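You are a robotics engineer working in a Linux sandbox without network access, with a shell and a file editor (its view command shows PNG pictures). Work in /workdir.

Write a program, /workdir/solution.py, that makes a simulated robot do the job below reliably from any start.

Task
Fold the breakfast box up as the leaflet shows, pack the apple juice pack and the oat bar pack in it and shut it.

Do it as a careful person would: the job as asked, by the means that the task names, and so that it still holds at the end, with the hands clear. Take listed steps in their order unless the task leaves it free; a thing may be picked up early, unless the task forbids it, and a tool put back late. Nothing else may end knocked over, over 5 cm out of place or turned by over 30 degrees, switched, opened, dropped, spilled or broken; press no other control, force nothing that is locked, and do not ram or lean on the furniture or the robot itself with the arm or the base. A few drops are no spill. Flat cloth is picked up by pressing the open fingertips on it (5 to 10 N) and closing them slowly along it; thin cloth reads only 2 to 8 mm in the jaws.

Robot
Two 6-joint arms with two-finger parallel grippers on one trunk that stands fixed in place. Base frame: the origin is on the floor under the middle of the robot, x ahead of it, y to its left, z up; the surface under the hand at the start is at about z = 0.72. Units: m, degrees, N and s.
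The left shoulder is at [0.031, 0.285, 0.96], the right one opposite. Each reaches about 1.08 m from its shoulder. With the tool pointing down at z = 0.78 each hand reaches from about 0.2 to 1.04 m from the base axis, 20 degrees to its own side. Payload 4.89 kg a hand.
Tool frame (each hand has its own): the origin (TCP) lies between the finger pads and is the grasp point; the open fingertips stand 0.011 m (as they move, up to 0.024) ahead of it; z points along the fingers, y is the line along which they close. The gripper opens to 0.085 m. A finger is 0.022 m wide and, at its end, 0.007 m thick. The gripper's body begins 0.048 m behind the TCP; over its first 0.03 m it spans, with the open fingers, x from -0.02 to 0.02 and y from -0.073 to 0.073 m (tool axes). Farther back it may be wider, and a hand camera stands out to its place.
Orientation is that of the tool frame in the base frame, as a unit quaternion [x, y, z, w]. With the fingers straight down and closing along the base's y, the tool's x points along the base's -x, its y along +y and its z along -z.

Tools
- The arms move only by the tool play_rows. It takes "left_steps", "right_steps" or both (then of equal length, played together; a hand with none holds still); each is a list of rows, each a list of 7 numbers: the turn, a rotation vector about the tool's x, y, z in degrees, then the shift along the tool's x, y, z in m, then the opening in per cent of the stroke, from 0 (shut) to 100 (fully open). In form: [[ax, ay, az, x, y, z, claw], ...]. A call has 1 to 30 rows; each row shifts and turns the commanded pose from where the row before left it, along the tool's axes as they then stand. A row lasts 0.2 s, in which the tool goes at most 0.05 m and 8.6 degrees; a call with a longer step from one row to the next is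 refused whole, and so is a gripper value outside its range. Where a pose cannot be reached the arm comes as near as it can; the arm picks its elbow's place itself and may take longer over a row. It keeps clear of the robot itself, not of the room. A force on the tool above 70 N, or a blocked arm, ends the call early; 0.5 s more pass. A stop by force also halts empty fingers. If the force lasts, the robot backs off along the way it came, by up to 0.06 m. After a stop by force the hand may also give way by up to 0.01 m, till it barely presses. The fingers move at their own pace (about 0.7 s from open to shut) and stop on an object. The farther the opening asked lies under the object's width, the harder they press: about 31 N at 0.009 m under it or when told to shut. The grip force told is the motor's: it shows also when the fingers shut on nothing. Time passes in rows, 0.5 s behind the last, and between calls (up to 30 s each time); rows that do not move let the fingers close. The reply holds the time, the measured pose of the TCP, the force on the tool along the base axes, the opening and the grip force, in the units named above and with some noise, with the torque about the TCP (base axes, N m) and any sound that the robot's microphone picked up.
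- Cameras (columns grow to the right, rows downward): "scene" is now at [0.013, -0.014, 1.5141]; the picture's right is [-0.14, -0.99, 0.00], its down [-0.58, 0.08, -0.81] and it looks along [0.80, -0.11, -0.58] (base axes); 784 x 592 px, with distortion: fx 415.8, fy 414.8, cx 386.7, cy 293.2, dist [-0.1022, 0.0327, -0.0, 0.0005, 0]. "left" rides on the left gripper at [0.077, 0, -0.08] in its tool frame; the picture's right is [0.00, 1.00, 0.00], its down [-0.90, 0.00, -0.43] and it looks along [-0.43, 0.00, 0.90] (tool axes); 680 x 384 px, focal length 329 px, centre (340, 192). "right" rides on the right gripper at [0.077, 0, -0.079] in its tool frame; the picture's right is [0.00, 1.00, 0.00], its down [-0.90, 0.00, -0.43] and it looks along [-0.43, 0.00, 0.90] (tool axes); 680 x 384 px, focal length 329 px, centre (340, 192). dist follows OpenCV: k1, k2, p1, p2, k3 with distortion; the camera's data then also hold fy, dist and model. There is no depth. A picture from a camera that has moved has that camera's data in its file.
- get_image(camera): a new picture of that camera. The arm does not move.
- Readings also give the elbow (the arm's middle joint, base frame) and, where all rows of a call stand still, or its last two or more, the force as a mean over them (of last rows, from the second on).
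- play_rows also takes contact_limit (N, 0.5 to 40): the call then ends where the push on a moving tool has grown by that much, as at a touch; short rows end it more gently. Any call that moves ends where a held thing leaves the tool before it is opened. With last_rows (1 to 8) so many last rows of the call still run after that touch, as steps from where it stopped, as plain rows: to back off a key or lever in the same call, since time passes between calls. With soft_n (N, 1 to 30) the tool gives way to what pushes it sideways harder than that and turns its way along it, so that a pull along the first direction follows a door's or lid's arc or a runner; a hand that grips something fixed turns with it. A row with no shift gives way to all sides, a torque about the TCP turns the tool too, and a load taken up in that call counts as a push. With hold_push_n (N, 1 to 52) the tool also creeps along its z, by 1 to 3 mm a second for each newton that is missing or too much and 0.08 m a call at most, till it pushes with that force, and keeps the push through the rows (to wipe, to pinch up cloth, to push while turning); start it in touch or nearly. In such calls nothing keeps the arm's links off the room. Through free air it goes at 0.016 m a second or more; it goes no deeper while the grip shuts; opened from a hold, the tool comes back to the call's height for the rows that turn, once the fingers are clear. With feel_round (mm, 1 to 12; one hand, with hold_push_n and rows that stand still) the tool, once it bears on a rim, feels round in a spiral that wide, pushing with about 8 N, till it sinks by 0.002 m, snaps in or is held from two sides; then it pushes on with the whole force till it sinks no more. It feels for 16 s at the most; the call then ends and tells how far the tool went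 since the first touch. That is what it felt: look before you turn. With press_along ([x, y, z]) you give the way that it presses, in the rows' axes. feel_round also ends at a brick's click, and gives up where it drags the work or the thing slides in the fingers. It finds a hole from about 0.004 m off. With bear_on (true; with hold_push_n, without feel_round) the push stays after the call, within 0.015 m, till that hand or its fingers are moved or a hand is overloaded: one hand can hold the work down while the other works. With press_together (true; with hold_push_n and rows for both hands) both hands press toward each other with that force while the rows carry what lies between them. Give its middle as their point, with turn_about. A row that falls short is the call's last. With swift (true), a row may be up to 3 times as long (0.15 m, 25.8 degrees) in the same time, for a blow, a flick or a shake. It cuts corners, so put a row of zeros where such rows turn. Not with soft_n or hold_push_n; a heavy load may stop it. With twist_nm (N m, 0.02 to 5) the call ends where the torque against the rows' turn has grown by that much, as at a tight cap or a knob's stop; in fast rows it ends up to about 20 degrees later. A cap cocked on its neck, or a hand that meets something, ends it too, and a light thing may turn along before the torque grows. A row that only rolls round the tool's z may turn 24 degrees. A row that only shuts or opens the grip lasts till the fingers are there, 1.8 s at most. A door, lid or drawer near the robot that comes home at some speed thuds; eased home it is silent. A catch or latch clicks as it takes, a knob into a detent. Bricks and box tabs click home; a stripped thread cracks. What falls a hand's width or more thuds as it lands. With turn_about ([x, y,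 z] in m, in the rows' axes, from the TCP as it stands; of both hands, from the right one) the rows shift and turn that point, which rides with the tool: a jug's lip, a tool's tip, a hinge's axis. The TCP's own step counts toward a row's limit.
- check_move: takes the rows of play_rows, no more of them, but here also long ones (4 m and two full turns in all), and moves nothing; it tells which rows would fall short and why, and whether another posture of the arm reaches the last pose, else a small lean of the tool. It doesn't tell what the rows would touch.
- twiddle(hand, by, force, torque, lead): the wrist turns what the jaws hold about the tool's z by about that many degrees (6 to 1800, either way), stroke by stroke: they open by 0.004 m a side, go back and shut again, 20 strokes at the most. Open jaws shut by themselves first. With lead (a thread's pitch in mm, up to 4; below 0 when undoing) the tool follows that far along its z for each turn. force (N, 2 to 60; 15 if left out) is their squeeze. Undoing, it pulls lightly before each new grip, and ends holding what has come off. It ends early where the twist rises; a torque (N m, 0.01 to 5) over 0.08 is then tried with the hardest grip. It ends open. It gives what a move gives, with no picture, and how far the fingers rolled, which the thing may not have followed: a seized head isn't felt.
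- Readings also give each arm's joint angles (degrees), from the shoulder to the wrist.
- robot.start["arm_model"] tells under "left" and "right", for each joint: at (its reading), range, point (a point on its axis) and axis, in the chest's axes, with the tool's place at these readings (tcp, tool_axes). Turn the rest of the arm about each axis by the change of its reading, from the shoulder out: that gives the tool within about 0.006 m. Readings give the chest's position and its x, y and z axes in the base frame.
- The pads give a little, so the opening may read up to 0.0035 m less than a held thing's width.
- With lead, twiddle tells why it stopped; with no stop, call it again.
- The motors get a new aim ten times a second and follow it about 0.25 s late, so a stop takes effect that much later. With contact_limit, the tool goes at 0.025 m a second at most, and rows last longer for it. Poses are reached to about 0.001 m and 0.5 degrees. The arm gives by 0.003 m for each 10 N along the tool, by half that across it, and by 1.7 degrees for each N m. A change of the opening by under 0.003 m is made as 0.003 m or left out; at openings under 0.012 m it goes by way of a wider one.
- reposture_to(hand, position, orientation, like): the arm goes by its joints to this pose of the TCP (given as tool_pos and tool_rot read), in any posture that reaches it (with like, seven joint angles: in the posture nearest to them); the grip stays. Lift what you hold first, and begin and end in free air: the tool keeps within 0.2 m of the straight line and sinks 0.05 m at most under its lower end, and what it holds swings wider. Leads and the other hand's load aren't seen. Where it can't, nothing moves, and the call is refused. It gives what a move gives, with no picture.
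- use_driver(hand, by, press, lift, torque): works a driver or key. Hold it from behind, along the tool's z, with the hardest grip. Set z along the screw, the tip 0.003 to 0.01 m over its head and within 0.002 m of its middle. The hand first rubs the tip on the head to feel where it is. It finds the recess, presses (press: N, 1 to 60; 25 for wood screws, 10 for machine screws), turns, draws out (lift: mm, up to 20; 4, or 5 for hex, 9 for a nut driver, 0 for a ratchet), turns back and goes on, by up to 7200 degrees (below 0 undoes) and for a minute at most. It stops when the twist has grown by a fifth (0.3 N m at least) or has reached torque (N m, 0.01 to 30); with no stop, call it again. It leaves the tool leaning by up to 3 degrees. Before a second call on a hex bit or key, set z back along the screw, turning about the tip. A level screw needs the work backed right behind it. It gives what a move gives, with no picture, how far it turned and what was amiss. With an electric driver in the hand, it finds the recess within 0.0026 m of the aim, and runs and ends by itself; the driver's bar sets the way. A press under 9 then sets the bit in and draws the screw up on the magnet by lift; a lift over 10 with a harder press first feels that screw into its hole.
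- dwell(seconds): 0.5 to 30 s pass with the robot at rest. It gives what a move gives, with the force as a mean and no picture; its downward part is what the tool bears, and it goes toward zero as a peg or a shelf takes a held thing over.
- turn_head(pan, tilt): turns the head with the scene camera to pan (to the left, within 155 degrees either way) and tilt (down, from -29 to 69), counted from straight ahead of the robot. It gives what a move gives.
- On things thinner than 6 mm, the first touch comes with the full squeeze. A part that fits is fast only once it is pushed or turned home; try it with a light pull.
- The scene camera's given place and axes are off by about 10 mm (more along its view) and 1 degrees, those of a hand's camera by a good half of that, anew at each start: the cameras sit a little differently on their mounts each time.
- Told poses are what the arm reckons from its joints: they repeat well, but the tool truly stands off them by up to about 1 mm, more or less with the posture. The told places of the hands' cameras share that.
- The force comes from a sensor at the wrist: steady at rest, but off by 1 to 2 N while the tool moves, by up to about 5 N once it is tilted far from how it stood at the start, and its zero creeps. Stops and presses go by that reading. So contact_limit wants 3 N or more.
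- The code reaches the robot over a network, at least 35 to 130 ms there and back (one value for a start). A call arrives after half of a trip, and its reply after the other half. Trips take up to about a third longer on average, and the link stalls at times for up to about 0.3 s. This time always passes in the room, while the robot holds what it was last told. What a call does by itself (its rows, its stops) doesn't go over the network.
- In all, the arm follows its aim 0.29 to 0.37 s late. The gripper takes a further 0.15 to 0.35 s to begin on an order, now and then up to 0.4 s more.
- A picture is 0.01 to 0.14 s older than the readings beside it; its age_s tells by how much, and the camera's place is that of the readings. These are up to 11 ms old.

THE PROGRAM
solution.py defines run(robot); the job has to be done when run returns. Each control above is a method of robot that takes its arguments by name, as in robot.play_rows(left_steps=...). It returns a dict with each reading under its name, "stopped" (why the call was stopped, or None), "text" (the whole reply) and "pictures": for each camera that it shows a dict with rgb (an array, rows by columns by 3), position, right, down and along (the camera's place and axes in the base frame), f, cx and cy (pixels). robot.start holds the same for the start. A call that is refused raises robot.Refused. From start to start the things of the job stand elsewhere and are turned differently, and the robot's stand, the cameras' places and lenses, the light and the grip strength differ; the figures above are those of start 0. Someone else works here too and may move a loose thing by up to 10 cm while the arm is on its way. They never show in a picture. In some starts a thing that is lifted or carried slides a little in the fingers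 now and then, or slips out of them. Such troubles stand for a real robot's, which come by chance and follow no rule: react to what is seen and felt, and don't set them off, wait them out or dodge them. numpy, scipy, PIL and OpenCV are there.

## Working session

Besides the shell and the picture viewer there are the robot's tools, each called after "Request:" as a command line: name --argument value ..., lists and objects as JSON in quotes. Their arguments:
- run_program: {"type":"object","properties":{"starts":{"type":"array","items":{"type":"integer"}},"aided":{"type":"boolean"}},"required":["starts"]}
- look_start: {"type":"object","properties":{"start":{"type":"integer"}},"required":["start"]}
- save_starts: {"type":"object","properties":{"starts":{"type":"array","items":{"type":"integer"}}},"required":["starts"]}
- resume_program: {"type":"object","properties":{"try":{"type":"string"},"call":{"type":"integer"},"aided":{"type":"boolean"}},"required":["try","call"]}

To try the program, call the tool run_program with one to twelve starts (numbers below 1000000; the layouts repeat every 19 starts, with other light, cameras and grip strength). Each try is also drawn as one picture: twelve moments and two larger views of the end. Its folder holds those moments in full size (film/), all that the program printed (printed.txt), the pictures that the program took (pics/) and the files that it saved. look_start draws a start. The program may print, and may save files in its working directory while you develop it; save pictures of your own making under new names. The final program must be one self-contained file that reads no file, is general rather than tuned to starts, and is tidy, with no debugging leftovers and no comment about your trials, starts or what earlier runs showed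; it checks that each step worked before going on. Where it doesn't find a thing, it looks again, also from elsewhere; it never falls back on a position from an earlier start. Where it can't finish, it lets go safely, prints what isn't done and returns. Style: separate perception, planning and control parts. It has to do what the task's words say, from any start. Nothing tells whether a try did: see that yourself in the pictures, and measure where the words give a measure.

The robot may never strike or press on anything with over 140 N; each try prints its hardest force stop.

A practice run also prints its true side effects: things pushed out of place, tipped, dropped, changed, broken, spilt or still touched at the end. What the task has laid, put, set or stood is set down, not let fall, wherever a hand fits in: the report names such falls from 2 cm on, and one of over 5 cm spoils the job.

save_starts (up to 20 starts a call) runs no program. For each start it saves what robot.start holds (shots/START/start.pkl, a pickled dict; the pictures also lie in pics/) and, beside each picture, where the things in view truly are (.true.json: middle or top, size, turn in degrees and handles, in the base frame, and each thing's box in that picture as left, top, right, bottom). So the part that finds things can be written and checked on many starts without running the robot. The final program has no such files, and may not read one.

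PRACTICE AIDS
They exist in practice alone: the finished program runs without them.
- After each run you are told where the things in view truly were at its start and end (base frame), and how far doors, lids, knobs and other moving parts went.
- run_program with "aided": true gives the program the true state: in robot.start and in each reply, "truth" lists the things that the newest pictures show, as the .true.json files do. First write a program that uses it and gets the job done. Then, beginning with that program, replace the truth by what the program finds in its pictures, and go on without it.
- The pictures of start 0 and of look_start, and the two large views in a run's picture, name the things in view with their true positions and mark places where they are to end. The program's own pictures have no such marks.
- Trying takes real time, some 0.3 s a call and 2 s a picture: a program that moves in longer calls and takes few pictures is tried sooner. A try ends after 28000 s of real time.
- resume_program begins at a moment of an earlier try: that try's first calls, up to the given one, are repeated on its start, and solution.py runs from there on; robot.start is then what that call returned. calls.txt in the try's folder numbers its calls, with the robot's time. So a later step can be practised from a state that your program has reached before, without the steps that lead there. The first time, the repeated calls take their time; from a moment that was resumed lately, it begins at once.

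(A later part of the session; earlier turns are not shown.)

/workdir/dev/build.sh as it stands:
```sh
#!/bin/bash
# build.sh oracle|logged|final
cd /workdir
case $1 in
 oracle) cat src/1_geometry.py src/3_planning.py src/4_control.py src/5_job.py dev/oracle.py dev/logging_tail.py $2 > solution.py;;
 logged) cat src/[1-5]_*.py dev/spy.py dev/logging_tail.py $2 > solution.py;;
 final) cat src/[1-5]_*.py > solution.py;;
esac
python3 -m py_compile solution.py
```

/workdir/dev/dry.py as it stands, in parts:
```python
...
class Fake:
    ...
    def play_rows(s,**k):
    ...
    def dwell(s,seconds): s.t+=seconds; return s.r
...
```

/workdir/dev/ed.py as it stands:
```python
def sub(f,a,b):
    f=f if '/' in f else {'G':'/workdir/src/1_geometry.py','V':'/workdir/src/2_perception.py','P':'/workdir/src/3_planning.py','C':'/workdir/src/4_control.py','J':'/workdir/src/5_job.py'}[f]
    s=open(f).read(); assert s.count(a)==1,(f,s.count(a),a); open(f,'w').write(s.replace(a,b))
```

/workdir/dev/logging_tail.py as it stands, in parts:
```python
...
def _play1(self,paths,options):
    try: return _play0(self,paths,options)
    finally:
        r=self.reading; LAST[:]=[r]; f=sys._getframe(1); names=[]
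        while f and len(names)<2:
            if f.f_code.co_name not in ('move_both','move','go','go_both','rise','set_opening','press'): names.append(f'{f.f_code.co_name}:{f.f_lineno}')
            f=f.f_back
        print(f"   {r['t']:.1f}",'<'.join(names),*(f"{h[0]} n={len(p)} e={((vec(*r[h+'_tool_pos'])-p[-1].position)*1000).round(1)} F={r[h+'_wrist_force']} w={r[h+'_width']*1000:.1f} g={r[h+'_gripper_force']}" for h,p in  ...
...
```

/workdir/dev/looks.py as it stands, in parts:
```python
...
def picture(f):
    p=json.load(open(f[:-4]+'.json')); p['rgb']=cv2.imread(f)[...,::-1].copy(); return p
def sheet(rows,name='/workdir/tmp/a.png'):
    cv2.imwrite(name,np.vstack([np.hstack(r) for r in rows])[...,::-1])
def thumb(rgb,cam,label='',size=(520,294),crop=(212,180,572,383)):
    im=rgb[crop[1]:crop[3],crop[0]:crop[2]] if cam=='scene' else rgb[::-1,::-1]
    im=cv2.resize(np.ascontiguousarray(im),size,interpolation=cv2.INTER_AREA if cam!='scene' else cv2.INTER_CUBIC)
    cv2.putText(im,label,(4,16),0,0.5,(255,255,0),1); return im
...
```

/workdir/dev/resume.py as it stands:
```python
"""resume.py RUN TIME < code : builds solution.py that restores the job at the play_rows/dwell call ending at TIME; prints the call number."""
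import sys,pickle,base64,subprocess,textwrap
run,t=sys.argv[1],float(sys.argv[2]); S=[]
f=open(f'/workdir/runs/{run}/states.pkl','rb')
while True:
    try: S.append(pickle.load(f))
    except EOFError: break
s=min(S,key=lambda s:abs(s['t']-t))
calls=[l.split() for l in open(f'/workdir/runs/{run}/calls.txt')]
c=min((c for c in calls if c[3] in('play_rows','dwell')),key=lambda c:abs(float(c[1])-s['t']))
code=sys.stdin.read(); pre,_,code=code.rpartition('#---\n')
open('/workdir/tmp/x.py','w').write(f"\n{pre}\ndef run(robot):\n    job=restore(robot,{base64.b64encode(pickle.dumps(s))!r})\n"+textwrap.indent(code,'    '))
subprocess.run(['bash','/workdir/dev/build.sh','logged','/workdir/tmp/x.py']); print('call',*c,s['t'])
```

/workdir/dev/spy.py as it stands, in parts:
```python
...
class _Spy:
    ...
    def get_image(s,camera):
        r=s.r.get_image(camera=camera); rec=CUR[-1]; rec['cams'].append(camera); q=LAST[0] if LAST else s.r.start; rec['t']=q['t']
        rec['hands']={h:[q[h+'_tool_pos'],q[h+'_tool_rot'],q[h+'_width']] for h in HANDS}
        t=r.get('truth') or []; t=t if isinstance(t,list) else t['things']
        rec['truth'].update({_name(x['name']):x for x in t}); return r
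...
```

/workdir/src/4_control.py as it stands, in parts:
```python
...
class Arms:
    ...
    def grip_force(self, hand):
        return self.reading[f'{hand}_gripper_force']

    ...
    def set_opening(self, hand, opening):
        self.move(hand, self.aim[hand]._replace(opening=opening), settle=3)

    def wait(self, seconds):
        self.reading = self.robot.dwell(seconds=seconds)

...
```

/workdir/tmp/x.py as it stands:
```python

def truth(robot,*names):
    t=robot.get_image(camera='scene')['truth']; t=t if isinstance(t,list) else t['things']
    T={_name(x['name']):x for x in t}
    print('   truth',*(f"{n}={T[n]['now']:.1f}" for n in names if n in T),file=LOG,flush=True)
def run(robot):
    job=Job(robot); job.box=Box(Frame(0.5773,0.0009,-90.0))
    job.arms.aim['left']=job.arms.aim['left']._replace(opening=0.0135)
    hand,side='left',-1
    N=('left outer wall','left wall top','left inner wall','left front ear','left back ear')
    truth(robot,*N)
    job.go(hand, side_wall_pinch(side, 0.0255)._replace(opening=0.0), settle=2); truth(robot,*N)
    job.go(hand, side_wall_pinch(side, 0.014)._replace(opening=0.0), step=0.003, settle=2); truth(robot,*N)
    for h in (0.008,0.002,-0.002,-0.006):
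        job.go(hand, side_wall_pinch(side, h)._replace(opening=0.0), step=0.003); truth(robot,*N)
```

```bash
cd /workdir && awk '$1>348 && $1<376' runs/061_start108/log.txt | sed 's/_play3:1911<//' | cut -c1-170; for s in 105 113 100 101 103 106 104; do echo "== $s: " $(grep -E "squeeze:1715" runs/061_start$s/log.txt | sed 's/.* \([lr]\) n=.*w=\([0-9.]*\) g=\([0-9.]*\).*/\1 \2 \3;/') "| shut g:" $(grep -E "get_under_lid" runs/061_start$s/log.txt | grep -o "w=0.0 g=[0-9.]*" | head -1); done; grep -E "get_under_lid" runs/061_start108/log.txt | grep -o "w=0.0 g=[0-9.]*" | head -1; grep "bear_on" runs/061_start*/log.txt | awk '{print $1,$2,$9,$10,$11,$12,$13,$14}' | awk '!s[$1]++'
```

```text
   348.9 fold_side_walls:1619 l n=12 e=[-0.3 -0.7  0.3] F=[1.0, -0.9, -0.7] w=51.6 g=0.1  
   349.7 slide:1450 l n=1 e=[-0.5  0.2  0.6] F=[1.1, -1.0, -0.1] w=51.6 g=0.0  
   351.2 slide:1451 l n=4 e=[ 0.2 -0.1  3.1] F=[-2.1, 0.2, 8.4] w=52.0 g=1.5  
   353.1 slide:1453 l n=6 e=[ 0.3 -0.2  3.5] F=[-3.0, -1.6, 8.4] w=52.0 g=1.2  
   354.2 slide:1455 l n=2 e=[ 0.7 -0.  -0.9] F=[0.5, -0.2, -0.4] w=51.6 g=0.0  
354 #32 locate slide 0.6280 -0.0002 -90.7 err -0.0 1.8 0.3 l=-34/-33
   359.4 park:1424 l n=16 e=[-0.5 -1.3  0.7] F=[0.9, -1.1, -0.2] w=85.2 g=0.1 r n=16 e=[ 0.6 -0.1  0.6] F=[0.1, -0.1, -0.1] w=85.2 g=0.0  
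359 #33 find_pack put_in_box oat ['scene'] 0.9317 -0.1660 252.6 roll 0 err -1.3 2.0 -1.4
   363.0 straddle:1704 r n=13 e=[-0.5  1.6  0.7] F=[-0.5, 0.2, 0.1] w=64.4 g=0.0  
363 #34 find_pack pick_up oat ['right'] 0.9320 -0.1647 255.0 roll 0 err -1.0 3.3 1.0
   364.5 straddle:1704 r n=3 e=[0.4 0.  0.4] F=[-0.2, -0.2, -0.1] w=64.4 g=0.0  
364 #35 find_pack pick_up oat ['right'] 0.9320 -0.1662 255.0 roll 0 err -1.0 1.8 1.0
   365.9 straddle:1704 r n=2 e=[-0.2 -0.7  0.4] F=[-0.3, -0.6, -0.1] w=64.4 g=0.1  
366 #36 find_pack pick_up oat ['right'] 0.9320 -0.1673 256.2 roll 0 err -1.0 0.7 2.2
   368.1 straddle:1704 r n=7 e=[ 0.5  0.6 -0.1] F=[-0.6, -1.0, 0.7] w=64.4 g=0.0  
368 #37 find_pack pick_up oat ['right'] 0.9323 -0.1654 255.0 roll 0 err -0.7 2.6 1.0
   370.3 squeeze:1714 r n=4 e=[ 0.1  0.  -0.2] F=[0.0, -0.9, 0.4] w=43.2 g=0.0  
   372.3 squeeze:1715 r n=4 e=[-0.1  0.2 -0.5] F=[-0.5, 0.2, 0.3] w=37.6 g=0.0  stopped in row 4 (right hand): the held thing left the tool; the commanded pose is now the
   373.2 squeeze:1715 r n=1 e=[-0.1  0.1 -0.2] F=[-0.3, 0.0, 0.3] w=37.6 g=0.0  
   375.1 squeeze:1714 r n=4 e=[0.  0.1 0. ] F=[-0.4, 0.3, 0.1] w=43.6 g=0.0  
== 105:  r 37.4 1.0; r 37.8 0.8; l 47.6 4.1; | shut g: w=0.0 g=33.4
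== 113:  r 37.6 1.2; l 47.2 3.0; | shut g: w=0.0 g=21.7
== 100:  r 37.6 1.2; l 47.3 3.1; | shut g: w=0.0 g=20.5
== 101:  r 37.4 1.1; l 47.2 3.3; | shut g: w=0.0 g=29.5
== 103:  r 38.0 3.0; l 46.7 2.3; | shut g: w=0.0 g=25.5
== 106:  r 47.2 0.0; r 37.6 1.8; l 47.2 3.0; r 37.6 1.3; l 47.6 4.3; | shut g: w=0.0 g=31.4
== 104:  l 47.1 2.0; | shut g: w=0.0 g=24.4
w=0.0 g=35.5
runs/061_start100/log.txt: 50.9 1.4] F=[-2.4, 1.4, 10.9] w=43.6 g=2.3
runs/061_start101/log.txt: 45.3 -0.2] F=[-3.1, 1.0, 11.1] w=43.2 g=2.8
runs/061_start103/log.txt: 40.3 ] F=[-1.1, 1.0, 10.8] w=43.2 g=1.2
runs/061_start104/log.txt: 72.0 -0.1] F=[0.3, -0.1, 4.0] w=45.2 g=4.3
runs/061_start105/log.txt: 75.9 -0.4] F=[-0.3, -1.7, 11.0] w=43.3 g=1.5
runs/061_start106/log.txt: 105.8 1.7] F=[-2.2, 1.0, 11.3] w=43.2 g=2.4
runs/061_start108/log.txt: 46.6 -0.2] F=[-1.4, 1.4, 11.6] w=42.8 g=2.4
runs/061_start113/log.txt: 44.7 -0.3] F=[-2.7, 2.0, 10.6] w=43.2 g=1.8
```

```bash
cd /workdir/dev && cat looks.py; python3 looks.py 061_start108 "[36,37,38,41,42,47]"
```

```text
import json,glob,os,numpy as np,cv2
def load(run):
    r=f'/workdir/runs/{run}'
    L=json.load(open(r+'/looks.json'))
    fs=sorted(f for f in glob.glob(r+'/pics/*.png') if not os.path.basename(f).startswith('000'))
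    k=0
    for l in L:
        l['files']={}
        for c in l['cams']:
            assert c in os.path.basename(fs[k]),(c,fs[k]); l['files'][c]=fs[k]; k+=1
    return L
def picture(f):
    p=json.load(open(f[:-4]+'.json')); p['rgb']=cv2.imread(f)[...,::-1].copy(); return p
def sheet(rows,name='/workdir/tmp/a.png'):
    cv2.imwrite(name,np.vstack([np.hstack(r) for r in rows])[...,::-1])
def thumb(rgb,cam,label='',size=(520,294),crop=(212,180,572,383)):
    im=rgb[crop[1]:crop[3],crop[0]:crop[2]] if cam=='scene' else rgb[::-1,::-1]
    im=cv2.resize(np.ascontiguousarray(im),size,interpolation=cv2.INTER_AREA if cam!='scene' else cv2.INTER_CUBIC)
    cv2.putText(im,label,(4,16),0,0.5,(255,255,0),1); return im
if __name__=='__main__':
    import sys
    L=load(sys.argv[1])
    sheet([[thumb(picture(L[i]['files'][c])['rgb'],c,f"{i} {c} {L[i]['caller'][1]}") for c in ('left','scene','right')] for i in eval(sys.argv[2])])Traceback (most recent call last):
  File "/workdir/dev/looks.py", line 23, in <module>
    sheet([[thumb(picture(L[i]['files'][c])['rgb'],c,f"{i} {c} {L[i]['caller'][1]}") for c in ('left','scene','right')] for i in eval(sys.argv[2])])
                          ~~~~~~~~~~~~~^^^
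KeyError: 'left'
```

View /workdir/tmp/a.png

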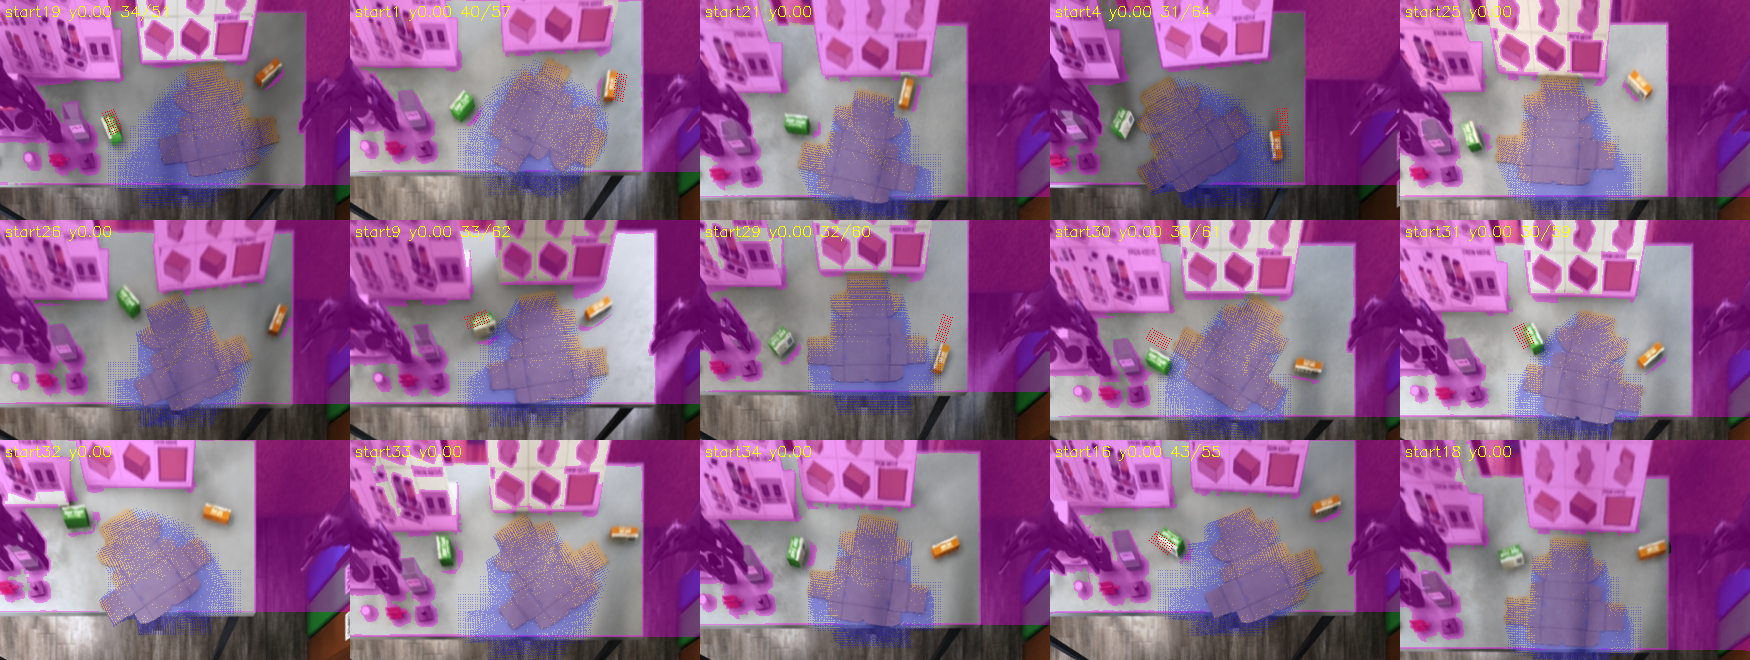

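```bash
cd /workdir/dev && python3 - <<'E'
from ed import sub
sub('/workdir/dev/looks.py',"""    sheet([[thumb(picture(L[i]['files'][c])['rgb'],c,f"{i} {c} {L[i]['caller'][1]}") for c in ('left','scene','right')] for i in eval(sys.argv[2])])""",
"""    T=[thumb(picture(L[i]['files'][c])['rgb'],c,f"{i} {c} {L[i]['caller'][1]}") for i in eval(sys.argv[2]) for c in ('left','scene','right') if c in L[i]['files']]
    T+=[T[0]*0]*(-len(T)%3); sheet([T[i:i+3] for i in range(0,len(T),3)])""")
sub('/workdir/dev/logging_tail.py',"not in ('move_both',","not in ('_play3','move_both',")
E
python3 looks.py 061_start108 "[36,37,38,41,42,47]"
```

```text
(no output)
```

View /workdir/tmp/a.png

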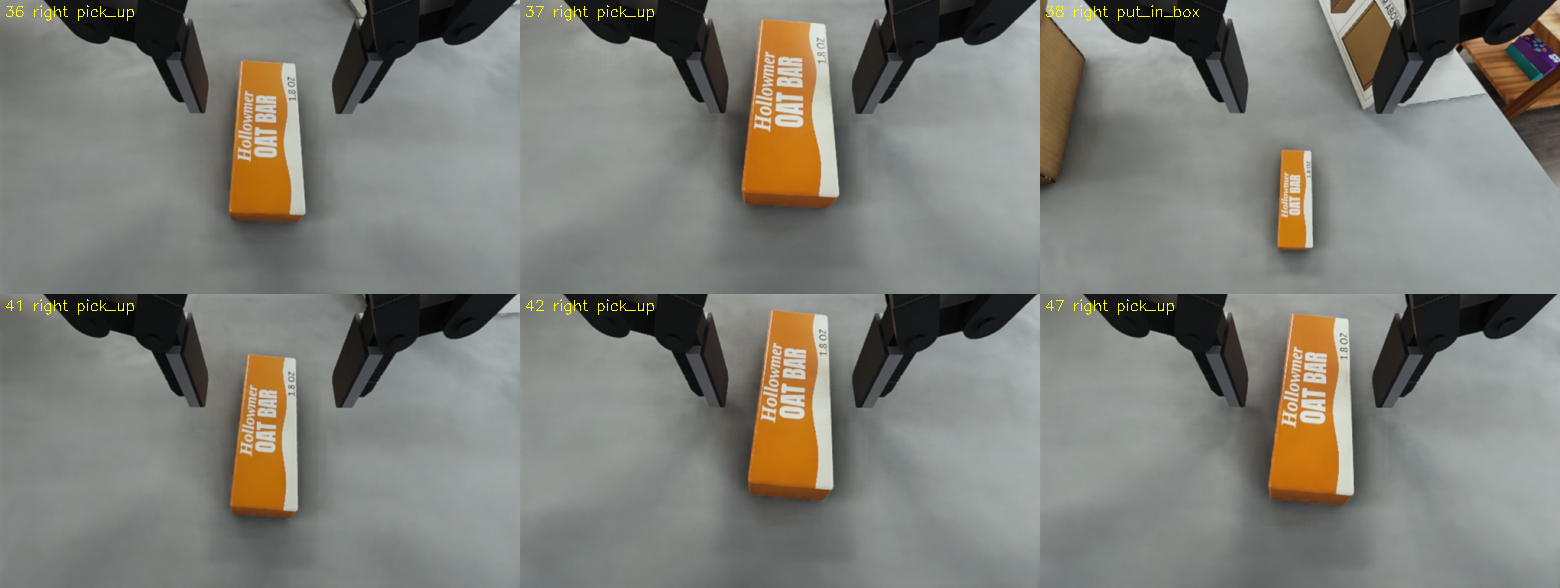

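```bash
cd /workdir/dev && python3 resume.py 061_start108 368.1 <<'E'
A=job.arms; h='right'
for w in np.arange(0.0392,0.0355,-0.0002):
    A.set_opening(h,w+0.0032); w0=A.reading['right_width']; A.set_opening(h,w); g=[A.grip_force(h)]
    for _ in range(3): A.wait(0.5); g.append(A.grip_force(h))
    print(f"{w*1000:.1f} from {w0*1000:.1f} reads {A.reading['right_width']*1000:.1f} g={g} F={A.reading['right_wrist_force']}")
E
```

```text
call 254 368.1 s play_rows 368.1
```

Request:
resume_program --try "061_start108" --call 254

```text
start 108: the program ran to its end; ended at 486 s after 95 calls; force stops 0; side effects: togo bar is still touched; picture: runs/062_start108/film.png
truly, at the start (base frame, m): breakfast box middle [0.674, 0.076, 0.721], turned -56.0 degrees; apple juice pack middle [0.911, 0.388, 0.736], turned 95.0 degrees; breakfast box inside top [0.677, 0.078, 0.723], turned -56.0 degrees; oat bar pack middle [0.933, -0.168, 0.729], turned 74.0 degrees; breakfast box right front ear middle [0.661, -0.072, 0.721], turned to -0.0 degrees (shut 90.0, open 0.0); breakfast box right inner wall middle [0.786, -0.093, 0.721], turned to 0.0 degrees (shut 90.0, open 0.0); breakfast box right wall top middle [0.765, -0.062, 0.721], turned to 0.0 degrees (shut 90.0, open 0.0); breakfast box right outer wall middle [0.744, -0.03, 0.721], turned to -0.0 degrees (shut 90.0, open 0.0); breakfast box front wall middle [0.596, 0.025, 0.721], turned to 0.0 degrees (shut 90.0, open 0.0); breakfast box right back ear middle [0.815, 0.03, 0.721], turned to 0.0 degrees (shut 90.0, open 0.0); paddle wheel middle [0.631, 0.653, 0.738], turned 8.0 degrees; breakfast box back wall middle [0.752, 0.128, 0.721], turned to -0.0 degrees (shut 90.0, open 0.0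); hopper lid middle [0.635, 0.55, 0.733], turned -80.0 degrees; breakfast box right lid wing middle [0.888, 0.089, 0.721], turned to 0.0 degrees (shut 90.0, open 0.0); breakfast box left front ear middle [0.532, 0.122, 0.721], turned to -0.0 degrees (shut 90.0, open 0.0); chute middle [0.73, 0.67, 0.762], turned -85.0 degrees
truly, at the end (base frame, m): breakfast box middle [0.628, -0.002, 0.721], turned -91.0 degrees; apple juice pack middle [0.911, 0.388, 0.736], turned 95.0 degrees; breakfast box inside top [0.632, -0.002, 0.723], turned -91.0 degrees; oat bar pack middle [0.932, -0.167, 0.729], turned 77.0 degrees; breakfast box right lid wing middle [0.718, -0.111, 0.839], turned to 0.0 degrees (shut 90.0, open 0.0); breakfast box lid middle [0.719, -0.003, 0.839], turned to -32.8 degrees (shut 90.0, open 0.0); breakfast box tuck flap middle [0.767, -0.004, 0.913], turned to 0.4 degrees (shut 90.0, open 0.0); breakfast box back wall middle [0.687, -0.003, 0.756], turned to 89.6 degrees (shut 90.0, open 0.0); breakfast box right outer wall middle [0.627, -0.096, 0.756], turned to 89.6 degrees (shut 90.0, open 0.0); breakfast box right inner wall middle [0.627, -0.088, 0.757], turned to 93.7 degrees (shut 90.0, open 0.0); breakfast box right wall top middle [0.627, -0.092, 0.791], turned to 85.7 degrees (shut 90.0, open 0.0); hopper lid middle [0.635, 0.55, 0.733], turned -80.0 degrees; breakfast box left lid wing middle [0.72, 0.105, 0.839], turned to 0.0 degrees (shut 90.0, open 0.0); breakfast box left back ear middle [0.661, 0.088, 0.755], turned to 89.5 degrees (shut 90.0, open 0.0); leaflet middle [1.149, 0.14, 0.853], turned -91.0 degrees; breakfast box left wall top middle [0.629, 0.088, 0.79], turned to 91.7 degrees (shut 90.0, open 0.0)
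truly, parts that move: breakfast box right front ear turns from 90 (shut) to 0 (open) degrees: -0 at the start, -69.1 to 154.6 on the way, 89.5 at the end; breakfast box right inner wall turns from 90 (shut) to 0 (open) degrees: 0 at the start, 0 to 110.1 on the way, 93.7 at the end; breakfast box right wall top turns from 90 (shut) to 0 (open) degrees: 0 at the start, 0 to 99.1 on the way, 85.7 at the end; breakfast box right outer wall turns from 90 (shut) to 0 (open) degrees: -0 at the start, -0 to 90.4 on the way, 89.6 at the end; breakfast box front wall turns from 90 (shut) to 0 (open) degrees: 0 at the start, 0 to 158.4 on the way, 90.5 at the end; breakfast box right back ear turns from 90 (shut) to 0 (open) degrees: 0 at the start, -65.3 to 146.8 on the way, 89.5 at the end; breakfast box back wall turns from 90 (shut) to 0 (open) degrees: -0 at the start, -0.9 to 159.1 on the way, 89.6 at the end; breakfast box right lid wing turns from 90 (shut) to 0 (open) degrees: 0 at the start, 0 to 0 on the way, 0 at the end
39.2 from 42.4 reads 39.2 g=[0.3, 0.1, 0.0, 0.1] F=[-0.2, -1.0, 0.8]
39.0 from 42.4 reads 39.2 g=[0.1, 0.0, 0.1, 0.0] F=[-0.1, -0.6, 0.7]
38.8 from 42.4 reads 39.2 g=[0.1, 0.1, 0.0, 0.1] F=[-0.3, -0.6, 0.8]
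38.6 from 42.4 reads 38.4 g=[0.1, 0.1, 0.6, 0.6] F=[0.0, -0.6, 1.3]
38.4 from 41.6 reads 38.8 g=[1.0, 0.0, 0.3, 0.2] F=[0.1, -0.7, 0.9]
38.2 from 41.6 reads 38.4 g=[0.5, 0.5, 0.2, 0.1] F=[0.1, -0.8, 0.8]
38.0 from 41.6 reads 38.4 g=[0.1, 0.0, 0.1, 0.0] F=[-0.2, -0.7, 0.7]
37.8 from 41.6 reads 38.0 g=[0.9, 1.9, 1.0, 1.2] F=[-0.4, -0.6, 0.8]
37.6 from 40.8 reads 38.4 g=[0.8, 0.8, 1.0, 0.9] F=[-0.2, -0.8, 0.7]
37.4 from 41.2 reads 38.0 g=[2.5, 2.6, 2.5, 1.9] F=[0.1, -0.3, 0.5]
37.2 from 40.8 reads 38.0 g=[1.4, 1.3, 1.6, 1.1] F=[0.2, -0.1, -0.3]
37.0 from 41.2 reads 38.0 g=[2.8, 2.5, 2.9, 2.6] F=[-0.2, -0.2, 0.4]
36.8 from 40.8 reads 37.6 g=[3.5, 3.3, 3.0, 2.9] F=[0.1, -0.6, 0.2]
36.6 from 40.4 reads 37.6 g=[3.6, 3.9, 3.7, 4.1] F=[0.4, -0.6, 0.2]
36.4 from 40.4 reads 37.6 g=[3.6, 4.2, 4.3, 4.0] F=[0.1, -0.1, 0.8]
36.2 from 40.0 reads 37.6 g=[4.3, 4.5, 4.4, 3.9] F=[0.2, -0.6, 0.6]
36.0 from 40.0 reads 37.6 g=[4.4, 4.4, 4.4, 3.9] F=[-0.1, -0.5, 1.1]
35.8 from 40.0 reads 37.6 g=[4.4, 3.8, 4.6, 3.8] F=[0.2, -0.5, 0.6]
35.6 from 37.6 reads 37.2 g=[5.9, 6.4, 6.4, 6.9] F=[-0.4, -0.4, 0.4]
```

```bash
cd /workdir/dev && python3 resume.py 061_start108 368.1 <<'E'
A=job.arms; h='right'
def sq(w,tr):
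    A.set_opening(h,w+tr); w0=A.reading['right_width']; A.set_opening(h,w); g=[A.grip_force(h)]
    for _ in range(2): A.wait(0.5); g.append(A.grip_force(h))
    print(f"{w*1000:.1f} from {w0*1000:.1f} reads {A.reading['right_width']*1000:.1f} g={g}")
    return w0
for w in np.arange(0.0384,0.0355,-0.0003): sq(w,0.006)
E
```

```text
call 254 368.1 s play_rows 368.1
```

Request:
resume_program --try "061_start108" --call 254

```text
start 108: the program ran to its end; ended at 428 s after 41 calls; force stops 0; side effects: togo bar broken; picture: runs/063_start108/film.png
truly, at the start (base frame, m): breakfast box middle [0.674, 0.076, 0.721], turned -56.0 degrees; apple juice pack middle [0.911, 0.388, 0.736], turned 95.0 degrees; breakfast box inside top [0.677, 0.078, 0.723], turned -56.0 degrees; oat bar pack middle [0.933, -0.168, 0.729], turned 74.0 degrees; breakfast box right front ear middle [0.661, -0.072, 0.721], turned to -0.0 degrees (shut 90.0, open 0.0); breakfast box right inner wall middle [0.786, -0.093, 0.721], turned to 0.0 degrees (shut 90.0, open 0.0); breakfast box right wall top middle [0.765, -0.062, 0.721], turned to 0.0 degrees (shut 90.0, open 0.0); breakfast box right outer wall middle [0.744, -0.03, 0.721], turned to -0.0 degrees (shut 90.0, open 0.0); breakfast box front wall middle [0.596, 0.025, 0.721], turned to 0.0 degrees (shut 90.0, open 0.0); breakfast box right back ear middle [0.815, 0.03, 0.721], turned to 0.0 degrees (shut 90.0, open 0.0); paddle wheel middle [0.631, 0.653, 0.738], turned 8.0 degrees; breakfast box back wall middle [0.752, 0.128, 0.721], turned to -0.0 degrees (shut 90.0, open 0.0); hopper lid middle [0.635, 0.55, 0.733], turned -80.0 degrees; breakfast box right lid wing middle [0.888, 0.089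, 0.721], turned to 0.0 degrees (shut 90.0, open 0.0); breakfast box left front ear middle [0.532, 0.122, 0.721], turned to -0.0 degrees (shut 90.0, open 0.0); chute middle [0.73, 0.67, 0.762], turned -85.0 degrees
truly, at the end (base frame, m): breakfast box middle [0.628, -0.002, 0.721], turned -91.0 degrees; apple juice pack middle [0.911, 0.388, 0.736], turned 95.0 degrees; breakfast box inside top [0.632, -0.002, 0.723], turned -91.0 degrees; oat bar pack middle [0.932, -0.167, 0.729], turned 76.0 degrees; breakfast box right lid wing middle [0.718, -0.111, 0.839], turned to 0.0 degrees (shut 90.0, open 0.0); breakfast box lid middle [0.719, -0.003, 0.839], turned to -32.8 degrees (shut 90.0, open 0.0); breakfast box tuck flap middle [0.767, -0.004, 0.913], turned to 0.4 degrees (shut 90.0, open 0.0); breakfast box back wall middle [0.687, -0.003, 0.756], turned to 89.6 degrees (shut 90.0, open 0.0); breakfast box right outer wall middle [0.627, -0.096, 0.756], turned to 89.6 degrees (shut 90.0, open 0.0); breakfast box right inner wall middle [0.627, -0.088, 0.757], turned to 93.7 degrees (shut 90.0, open 0.0); breakfast box right wall top middle [0.627, -0.092, 0.791], turned to 85.7 degrees (shut 90.0, open 0.0); hopper lid middle [0.635, 0.55, 0.733], turned -80.0 degrees; breakfast box left lid wing middle [0.72, 0.105, 0.839], turned to 0.0 degrees (shut 90.0, open 0.0); leaflet middle [1.149, 0.14, 0.853], turned -91.0 degrees; breakfast box left wall top middle [0.629, 0.088, 0.79], turned to 91.7 degrees (shut 90.0, open 0.0); breakfast box left inner wall middle [0.629, 0.084, 0.756], turned to 87.8 degrees (shut 90.0, open 0.0)
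truly, parts that move: breakfast box right front ear turns from 90 (shut) to 0 (open) degrees: -0 at the start, -0 to -0 on the way, -0 at the end; breakfast box right inner wall turns from 90 (shut) to 0 (open) degrees: 0 at the start, 0 to 93.7 on the way, 93.7 at the end; breakfast box right wall top turns from 90 (shut) to 0 (open) degrees: 0 at the start, 0 to 85.7 on the way, 85.7 at the end; breakfast box right outer wall turns from 90 (shut) to 0 (open) degrees: -0 at the start, -0 to 89.6 on the way, 89.6 at the end; breakfast box front wall turns from 90 (shut) to 0 (open) degrees: 0 at the start, 0 to 0 on the way, 0 at the end; breakfast box right back ear turns from 90 (shut) to 0 (open) degrees: 0 at the start, 0 to 0 on the way, 0 at the end; breakfast box back wall turns from 90 (shut) to 0 (open) degrees: -0 at the start, -0 to 89.6 on the way, 89.6 at the end; breakfast box right lid wing turns from 90 (shut) to 0 (open) degrees: 0 at the start, 0 to 0 on the way, 0 at the end
38.4 from 44.4 reads 38.4 g=[1.5, 0.6, 0.4]
38.1 from 44.4 reads 38.4 g=[0.3, 0.1, 0.3]
37.8 from 43.6 reads 38.0 g=[1.7, 1.9, 1.2]
37.5 from 44.0 reads 38.4 g=[0.9, 1.2, 1.1]
37.2 from 43.2 reads 38.0 g=[1.7, 2.4, 2.4]
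36.9 from 42.8 reads 37.6 g=[3.9, 2.9, 3.2]
36.6 from 42.4 reads 37.6 g=[3.5, 2.8, 3.9]
36.3 from 42.4 reads 37.6 g=[4.4, 3.8, 3.7]
36.0 from 42.4 reads 37.6 g=[4.4, 4.1, 3.9]
35.7 from 42.0 reads 35.6 g=[0.0, 0.0, 0.1]
```

```bash
cd /workdir && awk '$1>14 && $1<78' runs/061_start106/log.txt | sed 's/_play3:1911<//' | cut -c1-150 | grep -v "straddle"
```

```text
   16.3 park:1424 l n=13 e=[-1.7 -0.5  1.2] F=[0.3, -0.9, -0.4] w=85.3 g=0.0 r n=13 e=[ 0.2 -0.1 -1. ] F=[0.0, 0.4, 0.1] w=85.3 g=0.2  
16 #5 find_pack make_room oat ['scene'] 0.6420 -0.3321 81.0 roll 0 err -0.0 1.9 3.0
16 #6 find_pack make_room app ['scene'] 0.6562 0.2556 240.0 roll 0 err 0.2 -2.4 1.0
16 #7 find_clutter run 51990
20 #8 find_pack pick_up oat ['right'] 0.6422 -0.3346 77.4 roll 0 err 0.2 -0.6 -0.6
21 #9 find_pack pick_up oat ['right'] 0.6416 -0.3350 77.4 roll 0 err -0.4 -1.0 -0.6
23 #10 find_pack pick_up oat ['right'] 0.6881 -0.3070 76.2 roll 0 err -0.9 1.0 -0.8
   24.4 pick_up:1691 r n=4 e=[ 0.2 -0.1  0. ] F=[0.1, 0.2, 0.8] w=64.3 g=0.2  
   25.9 pick_up:1692 r n=4 e=[-0.1 -0.1  0.4] F=[-0.4, 0.3, 0.1] w=64.3 g=0.0  
26 #11 find_pack put_aside oat ['right'] 0.6894 -0.3080 76.2 roll 0 err 0.4 0.0 -0.8
27 #12 find_pack pick_up oat ['right'] 0.6890 -0.3082 76.2 roll 0 err -0.0 -0.2 -0.8
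29 #13 find_pack pick_up oat ['right'] 0.6884 -0.3093 75.0 roll 0 err -0.6 -1.3 -2.0
30 #14 find_pack pick_up oat ['right'] 0.6882 -0.3084 75.0 roll 0 err -0.8 -0.4 -2.0
32 #15 find_pack pick_up oat ['right'] 0.6871 -0.3096 75.0 roll 0 err -1.9 -1.6 -2.0
   34.5 squeeze:1714 r n=4 e=[0. 0. 0.] F=[-0.2, 0.1, 0.7] w=43.2 g=0.1  
   36.5 squeeze:1715 r n=4 e=[-0.1  0.   0.2] F=[-0.4, 0.2, 0.6] w=47.2 g=0.0  stopped in row 4 (right hand): the held thing left the tool; the comman
   37.4 squeeze:1715 r n=1 e=[-0.1  0.   0.3] F=[-0.4, 0.1, 0.6] w=37.6 g=1.8  
37 #16 memorise put_aside None
   38.5 pick_up:1687 r n=2 e=[ 0.2 -0.1 -0.2] F=[-0.3, 0.2, -0.6] w=37.6 g=0.9  
   39.6 pick_up:1688 r n=2 e=[ 0.5  0.  -0.1] F=[0.1, 0.1, -1.2] w=37.6 g=1.8  
40 #17 sees_held pick_up True
   40.9 put_aside:1734 r n=1 e=[-0.6 -0.2 -0.2] F=[0.2, 0.4, -0.1] w=37.6 g=2.2  
   41.7 set_down:1725 r n=1 e=[-0.5  0.2 -0.2] F=[0.0, 0.1, -0.1] w=37.6 g=1.8  
   43.4 set_down:1726 r n=5 e=[0.3 0.7 0. ] F=[-0.2, 0.3, 0.1] w=37.6 g=1.8  
   45.3 set_down:1727 r n=4 e=[0.  0.  0.1] F=[-0.5, 0.2, 0.8] w=43.6 g=0.1  
   46.5 set_down:1728 r n=3 e=[ 0.2 -0.3  0.5] F=[-0.5, 0.1, -0.6] w=43.6 g=0.1  
   50.4 park:1424 l n=16 e=[ 0.5 -0.5  0.3] F=[-0.3, -0.3, -0.4] w=85.3 g=0.1 r n=16 e=[-0.6  0.8 -0.7] F=[-0.3, 0.8, 0.3] w=85.3 g=0.1  
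50 #18 find_pack put_aside oat ['scene'] 0.6746 -0.3101 77.4 roll 0 err 0.6 0.9 1.4
54 #19 find_pack pick_up app ['left'] 0.6556 0.2559 237.6 roll 0 err -0.4 -2.1 -1.4
56 #20 find_pack pick_up app ['left'] 0.6568 0.2575 237.6 roll 0 err 0.8 -0.5 -1.4
57 #21 find_pack pick_up app ['left'] 0.6570 0.2581 236.4 roll 0 err 1.0 0.1 -2.6
60 #22 find_pack pick_up app ['left'] 0.6567 0.2576 237.6 roll 0 err 0.7 -0.4 -1.4
   61.6 squeeze:1714 l n=4 e=[0.  0.  0.1] F=[0.1, -0.3, -0.1] w=52.4 g=0.1  
   63.5 squeeze:1715 l n=4 e=[-0.1  0.   0.1] F=[-0.3, 0.0, 0.1] w=47.2 g=3.0  
64 #23 memorise put_aside None
   64.7 pick_up:1687 l n=2 e=[0.6 0.7 0. ] F=[0.3, -0.6, -1.7] w=47.2 g=2.9  
   65.8 pick_up:1688 l n=2 e=[ 0.  -0.5 -0.5] F=[0.1, -0.3, -2.0] w=47.2 g=3.4  
66 #24 sees_held pick_up True
   67.6 put_aside:1734 l n=4 e=[ 0.3 -0.1  1.1] F=[0.2, -0.5, -0.9] w=47.2 g=3.4  
   68.5 set_down:1725 l n=1 e=[-0.9 -0.  -0.1] F=[0.0, -0.1, -0.9] w=47.2 g=3.8  
   70.2 set_down:1726 l n=5 e=[ 0.4 -0.1 -0.1] F=[-1.5, 0.0, -1.1] w=47.2 g=3.4  
   71.8 set_down:1727 l n=4 e=[ 0.   0.1 -0.1] F=[-0.5, -0.4, -0.1] w=52.0 g=0.1  
   73.1 set_down:1728 l n=3 e=[0.  0.1 0.3] F=[-0.4, -0.4, 0.1] w=52.0 g=0.0  
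```

```bash
cd /workdir && grep -h "held thing" runs/062*/log.txt runs/063*/log.txt | cut -c1-250; tail -3 runs/063*/log.txt | cut -c1-200; echo; grep "held thing" runs/05[0-9]*/log.txt runs/061*/log.txt | sed 's/_play3:1911<//; s/e=\[[^]]*\]//; s/stopped in.*//' | cut -c6-140
```

```text
   425.0 sq:1929<run:1933 r n=4 e=[-0.5  0.  -0.6] F=[-0.1, 0.0, 0.2] w=42.8 g=1.8  stopped in row 4 (right hand): the held thing left the tool; the commanded pose is now the measured one
   422.5 sq:1929<run:1933 r n=4 e=[0. 0. 0.] F=[-0.1, -0.1, 0.7] w=42.0 g=0.0  
   425.0 sq:1929<run:1933 r n=4 e=[-0.5  0.  -0.6] F=[-0.1, 0.0, 0.2] w=42.8 g=1.8  stopped in row 4 (right hand): the held thing left the tool; the commanded pose is now the measured one
   425.9 sq:1929<run:1933 r n=1 e=[-0.5  0.  -0.4] F=[0.1, 0.1, 0.1] w=35.6 g=0.0  

052_start16/log.txt:   279.5 fold_side_wall:1051<fold_side_walls:1027 l n=24  F=[-0.1, 1.6, 2.6] w=33.2 g=2.0  
052_start16/log.txt:   356.0 fold_side_wall:1051<fold_side_walls:1029 r n=24  F=[0.8, 0.9, 0.3] w=33.2 g=1.2  
052_start16/log.txt:   400.4 pick_up:1095<put_in_box:1126 r n=4  F=[-0.1, 0.2, 0.1] w=37.6 g=0.0  
053_start16/log.txt:   46.9 run:1316<<module>:74 r n=4  F=[0.3, 0.5, 0.2] w=39.3 g=0.0  
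053_start17/log.txt:   41.3 run:1316<<module>:74 r n=4  F=[-0.1, -0.2, 0.4] w=39.3 g=0.1  
053_start17/log.txt:   99.9 run:1316<<module>:74 l n=4  F=[-0.2, 0.4, 0.3] w=45.5 g=2.2  
055_start1/log.txt:   272.8 fold_side_wall:1059<fold_side_walls:1037 l n=24  F=[-1.9, 0.4, 3.0] w=36.0 g=0.2  
055_start1/log.txt:   309.9 fold_side_wall:1047<fold_side_walls:1037 r n=13  F=[-0.7, -3.4, 2.0] w=0.0 g=18.4  
055_start1/log.txt:   345.1 fold_side_wall:1059<fold_side_walls:1037 r n=24  F=[1.2, -1.9, 0.7] w=54.4 g=2.1  
055_start18/log.txt:   242.0 fold_side_wall:1059<fold_side_walls:1037 l n=24  F=[3.6, 6.7, -1.3] w=36.4 g=5.6  
055_start18/log.txt:   243.9 fold_side_wall:1059<fold_side_walls:1037 l n=2  F=[1.8, 2.5, -0.6] w=33.1 g=3.1  
055_start18/log.txt:   312.2 fold_side_wall:1059<fold_side_walls:1037 r n=24  F=[-0.4, -1.8, 0.8] w=33.8 g=2.2  
055_start4/log.txt:   537.6 shut_lid:1217<run:1251 r n=19  F=[-2.7, -2.2, 2.6] w=41.6 g=1.0  
055_start9/log.txt:   256.3 fold_side_wall:1059<fold_side_walls:1037 l n=24  F=[-2.2, 1.0, 1.9] w=34.0 g=2.2  
055_start9/log.txt:   328.2 press_tabs_home:1072<fold_side_wall:1061 r n=10  F=[-0.1, -2.1, -1.9] w=9.6 g=3.7 click, click 
059_start19/log.txt:   31.1 pick_up:1669<put_aside:1714 l n=2  F=[-0.1, 0.0, -1.9] w=46.8 g=1.7  
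059_start19/log.txt:   523.1 fold_flap:1801<shut_lid:1784 r n=13  F=[2.0, -2.2, 0.2] w=2.8 g=38.5  
059_start26/log.txt:   321.0 fold_side_wall:1629<fold_side_walls:1606 r n=24  F=[3.7, -2.7, 0.0] w=38.5 g=1.9  
059_start26/log.txt:   322.8 fold_side_wall:1629<fold_side_walls:1606 r n=2  F=[1.5, -2.3, 3.2] w=33.1 g=1.4  
059_start26/log.txt:   432.2 set_down:1707<put_in_box:1734 l n=3  F=[0.3, 1.0, -0.4] w=46.8 g=2.0  
059_start32/log.txt:   265.0 fold_side_wall:1629<fold_side_walls:1606 l n=24  F=[1.4, 0.9, -0.6] w=32.9 g=1.9  
059_start32/log.txt:   343.1 fold_side_wall:1629<fold_side_walls:1606 r n=24  F=[-0.9, 0.3, 2.2] w=33.3 g=0.9  
061_start100/log.txt:   341.9 fold_side_wall:1640 r n=24  F=[2.7, 0.3, 0.6] w=32.8 g=1.6  
061_start100/log.txt:   448.6 set_down:1726 l n=5  F=[0.4, -1.5, 0.9] w=46.9 g=2.0  
061_start101/log.txt:   251.3 fold_side_wall:1640 l n=24  F=[-2.2, -1.8, 3.6] w=36.4 g=1.4  
061_start101/log.txt:   323.6 fold_side_wall:1640 r n=24  F=[1.4, 1.1, -0.9] w=33.5 g=1.5  
061_start101/log.txt:   416.5 pick_up:1687 l n=2  F=[0.0, -0.1, -1.7] w=46.8 g=2.2  
061_start103/log.txt:   256.7 fold_side_wall:1640 l n=24  F=[-0.4, -1.2, 1.5] w=33.3 g=0.5  
061_start103/log.txt:   261.6 fold_side_wall:1641 l n=12  F=[0.8, -2.1, -1.1] w=14.5 g=3.2  
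061_start103/log.txt:   331.2 fold_side_wall:1640 r n=24  F=[1.5, -2.2, -0.3] w=33.3 g=3.0  
061_start105/log.txt:   278.8 fold_side_wall:1640 l n=24  F=[-0.3, -0.4, 2.9] w=33.5 g=1.2  
061_start105/log.txt:   283.2 fold_side_wall:1641 l n=12  F=[-0.9, -0.9, 0.6] w=23.8 g=0.1  
061_start105/log.txt:   454.2 set_down:1726 l n=5  F=[-0.4, -0.3, -0.8] w=46.0 g=7.1  
061_start105/log.txt:   527.2 fold_flap:1817 r n=3  F=[-1.7, -1.0, 0.3] w=37.8 g=0.1  
061_start106/log.txt:   36.5 squeeze:1715 r n=4  F=[-0.4, 0.2, 0.6] w=47.2 g=0.0  
061_start106/log.txt:   308.3 fold_side_wall:1641 l n=12  F=[-0.5, -2.0, -1.4] w=13.2 g=0.8  
061_start106/log.txt:   378.4 fold_side_wall:1641 r n=12  F=[0.5, 2.4, 1.8] w=13.6 g=0.0  
061_start108/log.txt:   256.6 fold_side_wall:1641 l n=12  F=[1.2, -2.6, -0.3] w=13.6 g=0.8  
061_start108/log.txt:   324.6 fold_side_wall:1640 r n=24  F=[0.9, -1.2, -1.0] w=32.8 g=2.1  
061_start108/log.txt:   372.3 squeeze:1715 r n=4  F=[-0.5, 0.2, 0.3] w=37.6 g=0.0  
061_start108/log.txt:   388.6 squeeze:1715 r n=4  F=[-0.6, 0.1, 0.2] w=37.2 g=0.2  
061_start113/log.txt:   270.2 fold_side_wall:1640 l n=24  F=[0.5, -1.6, 0.4] w=33.2 g=1.0  
061_start113/log.txt:   432.9 pick_up:1687 l n=2  F=[0.6, -0.5, -1.5] w=46.8 g=1.9  
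```

```bash
cd /workdir && grep -E "squeeze|pick_up:|set_down|reach:.*put_in" runs/059_start32/log.txt | sed 's/e=\[[^]]*\]//' | cut -c1-120; grep -h "oat\|app\|bar\|juice" runs/053_start17/printed.txt runs/054_start18/printed.txt | head -20 | cut -c1-200
```

```text
   383.8 straddle:1686<pick_up:1666 r n=13  F=[-0.8, -0.5, 0.2] w=64.0 g=0.0  
   385.4 straddle:1686<pick_up:1666 r n=3  F=[-0.7, -0.1, 0.7] w=64.0 g=0.1  
   386.7 straddle:1686<pick_up:1666 r n=1  F=[-0.7, -0.2, 0.9] w=64.0 g=0.0  
   389.2 straddle:1686<pick_up:1666 r n=7  F=[-0.5, 0.0, 0.9] w=64.0 g=0.0  
   391.5 squeeze:1696<pick_up:1667 r n=4  F=[-0.7, 0.0, 0.7] w=42.7 g=0.1  
   393.5 squeeze:1697<pick_up:1667 r n=4  F=[-0.5, -0.1, 0.8] w=38.5 g=2.3  
   394.9 pick_up:1669<put_in_box:1728 r n=2  F=[-0.4, -0.1, -0.6] w=38.1 g=1.0  
   396.1 pick_up:1670<put_in_box:1728 r n=2  F=[-0.4, 0.2, -0.5] w=38.1 g=1.8  
   401.6 reach:1407<put_in_box:1730 r n=19  F=[-0.8, 0.0, -0.3] w=38.1 g=1.8  
   405.1 set_down:1707<put_in_box:1734 r n=3  F=[-0.9, 0.1, 0.0] w=37.4 g=1.3  
   406.9 set_down:1708<put_in_box:1734 r n=5  F=[-0.7, -0.3, 2.3] w=37.4 g=0.9  
   408.9 set_down:1709<put_in_box:1734 r n=4  F=[-0.6, -0.1, 0.9] w=43.7 g=0.0  
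   410.3 set_down:1710<put_in_box:1734 r n=3  F=[-0.4, 0.0, -0.2] w=43.7 g=0.0  
   427.8 straddle:1686<pick_up:1666 l n=12  F=[-0.7, 0.3, -0.6] w=73.1 g=0.0  
   429.6 straddle:1686<pick_up:1666 l n=3  F=[-0.4, -0.2, -0.5] w=73.1 g=0.1  
   431.1 straddle:1686<pick_up:1666 l n=2  F=[0.0, -0.1, 0.0] w=73.1 g=0.2  
   433.4 straddle:1686<pick_up:1666 l n=6  F=[-0.4, -0.1, -0.6] w=73.1 g=0.1  
   435.7 squeeze:1696<pick_up:1667 l n=4  F=[-0.6, -0.2, -0.2] w=52.5 g=0.2  
   437.6 squeeze:1697<pick_up:1667 l n=4  F=[0.3, 0.0, 0.1] w=47.3 g=1.8  
   438.9 pick_up:1669<put_in_box:1728 l n=2  F=[0.1, -0.2, -1.5] w=47.3 g=1.9  
   440.2 pick_up:1670<put_in_box:1728 l n=2  F=[-0.3, -0.1, -1.7] w=47.3 g=1.6  
   445.6 reach:1407<put_in_box:1730 l n=19  F=[0.0, 0.4, -1.1] w=47.3 g=1.5  
   448.9 set_down:1707<put_in_box:1734 l n=3  F=[0.1, 0.4, -1.0] w=46.9 g=1.5  
   450.8 set_down:1708<put_in_box:1734 l n=5  F=[-0.1, 3.1, 7.3] w=47.3 g=1.6  
   453.2 set_down:1709<put_in_box:1734 l n=4  F=[0.6, 0.5, 0.0] w=52.2 g=0.2  
   454.6 set_down:1710<put_in_box:1734 l n=3  F=[-0.4, -0.1, -0.2] w=52.2 g=0.1  
oat b sq=0.0 w0=0.0413 w=0.0385 g=0.0 lifted w=0.0385 g=0.1 z=0.729 [0.104, 0.038, 0.018]
oat b sq=0.5 w0=0.0413 w=0.0375 g=1.4 lifted w=0.0375 g=1.0 z=0.744 [0.104, 0.038, 0.018]
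oat b sq=1 w0=0.0405 w=0.038 g=1.2 lifted w=0.038 g=0.8 z=0.743 [0.104, 0.038, 0.018]
oat b sq=1.5 w0=0.0395 w=0.0365 g=0.0 lifted w=0.0365 g=0.1 z=0.729 [0.104, 0.038, 0.018]
oat b sq=2 w0=0.0395 w=0.0365 g=0.1 lifted w=0.0365 g=0.0 z=0.729 [0.104, 0.038, 0.018]
oat b sq=2.5 w0=0.0395 w=0.0355 g=0.1 lifted w=0.0355 g=0.0 z=0.729 [0.104, 0.038, 0.018]
apple sq=0.5 w0=0.0505 w=0.0467 g=1.6 lifted w=0.0467 g=1.4 z=0.749 [0.088, 0.047, 0.032]
apple sq=1 w0=0.0495 w=0.0467 g=2.1 lifted w=0.0465 g=1.9 z=0.75 [0.088, 0.047, 0.032]
apple sq=2 w0=0.0485 w=0.0455 g=2.9 lifted w=0.0455 g=2.5 z=0.75 [0.088, 0.047, 0.032]
```

```bash
cd /workdir/dev && python3 resume.py 061_start106 34.5 <<'E'
A=job.arms; h='right'
def gap():
    p=robot.get_image(camera=h)['pictures'][h]; im=np.asarray(p['rgb']).max(axis=2)[330]; d=np.flatnonzero(im<45)
    return int(d[d>340].min()-d[d<340].max())
print('gap',gap())
for k in range(4):
    r=robot.play_rows(right_steps=[[0,0,0,0,0,0.0001*(-1)**k,37/.85]]); print(r['t'],r['right_width'],r['right_gripper_force'],r['stopped'])
    print([gap() for _ in range(14)])
    r=robot.dwell(seconds=0.5); print(r['t'],r['right_width'],r['right_gripper_force'])
    r=robot.play_rows(right_steps=[[0,0,0,0,0,0,43/.85]]*3)
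E
```

```text
call 39 34.5 s play_rows 34.5
```

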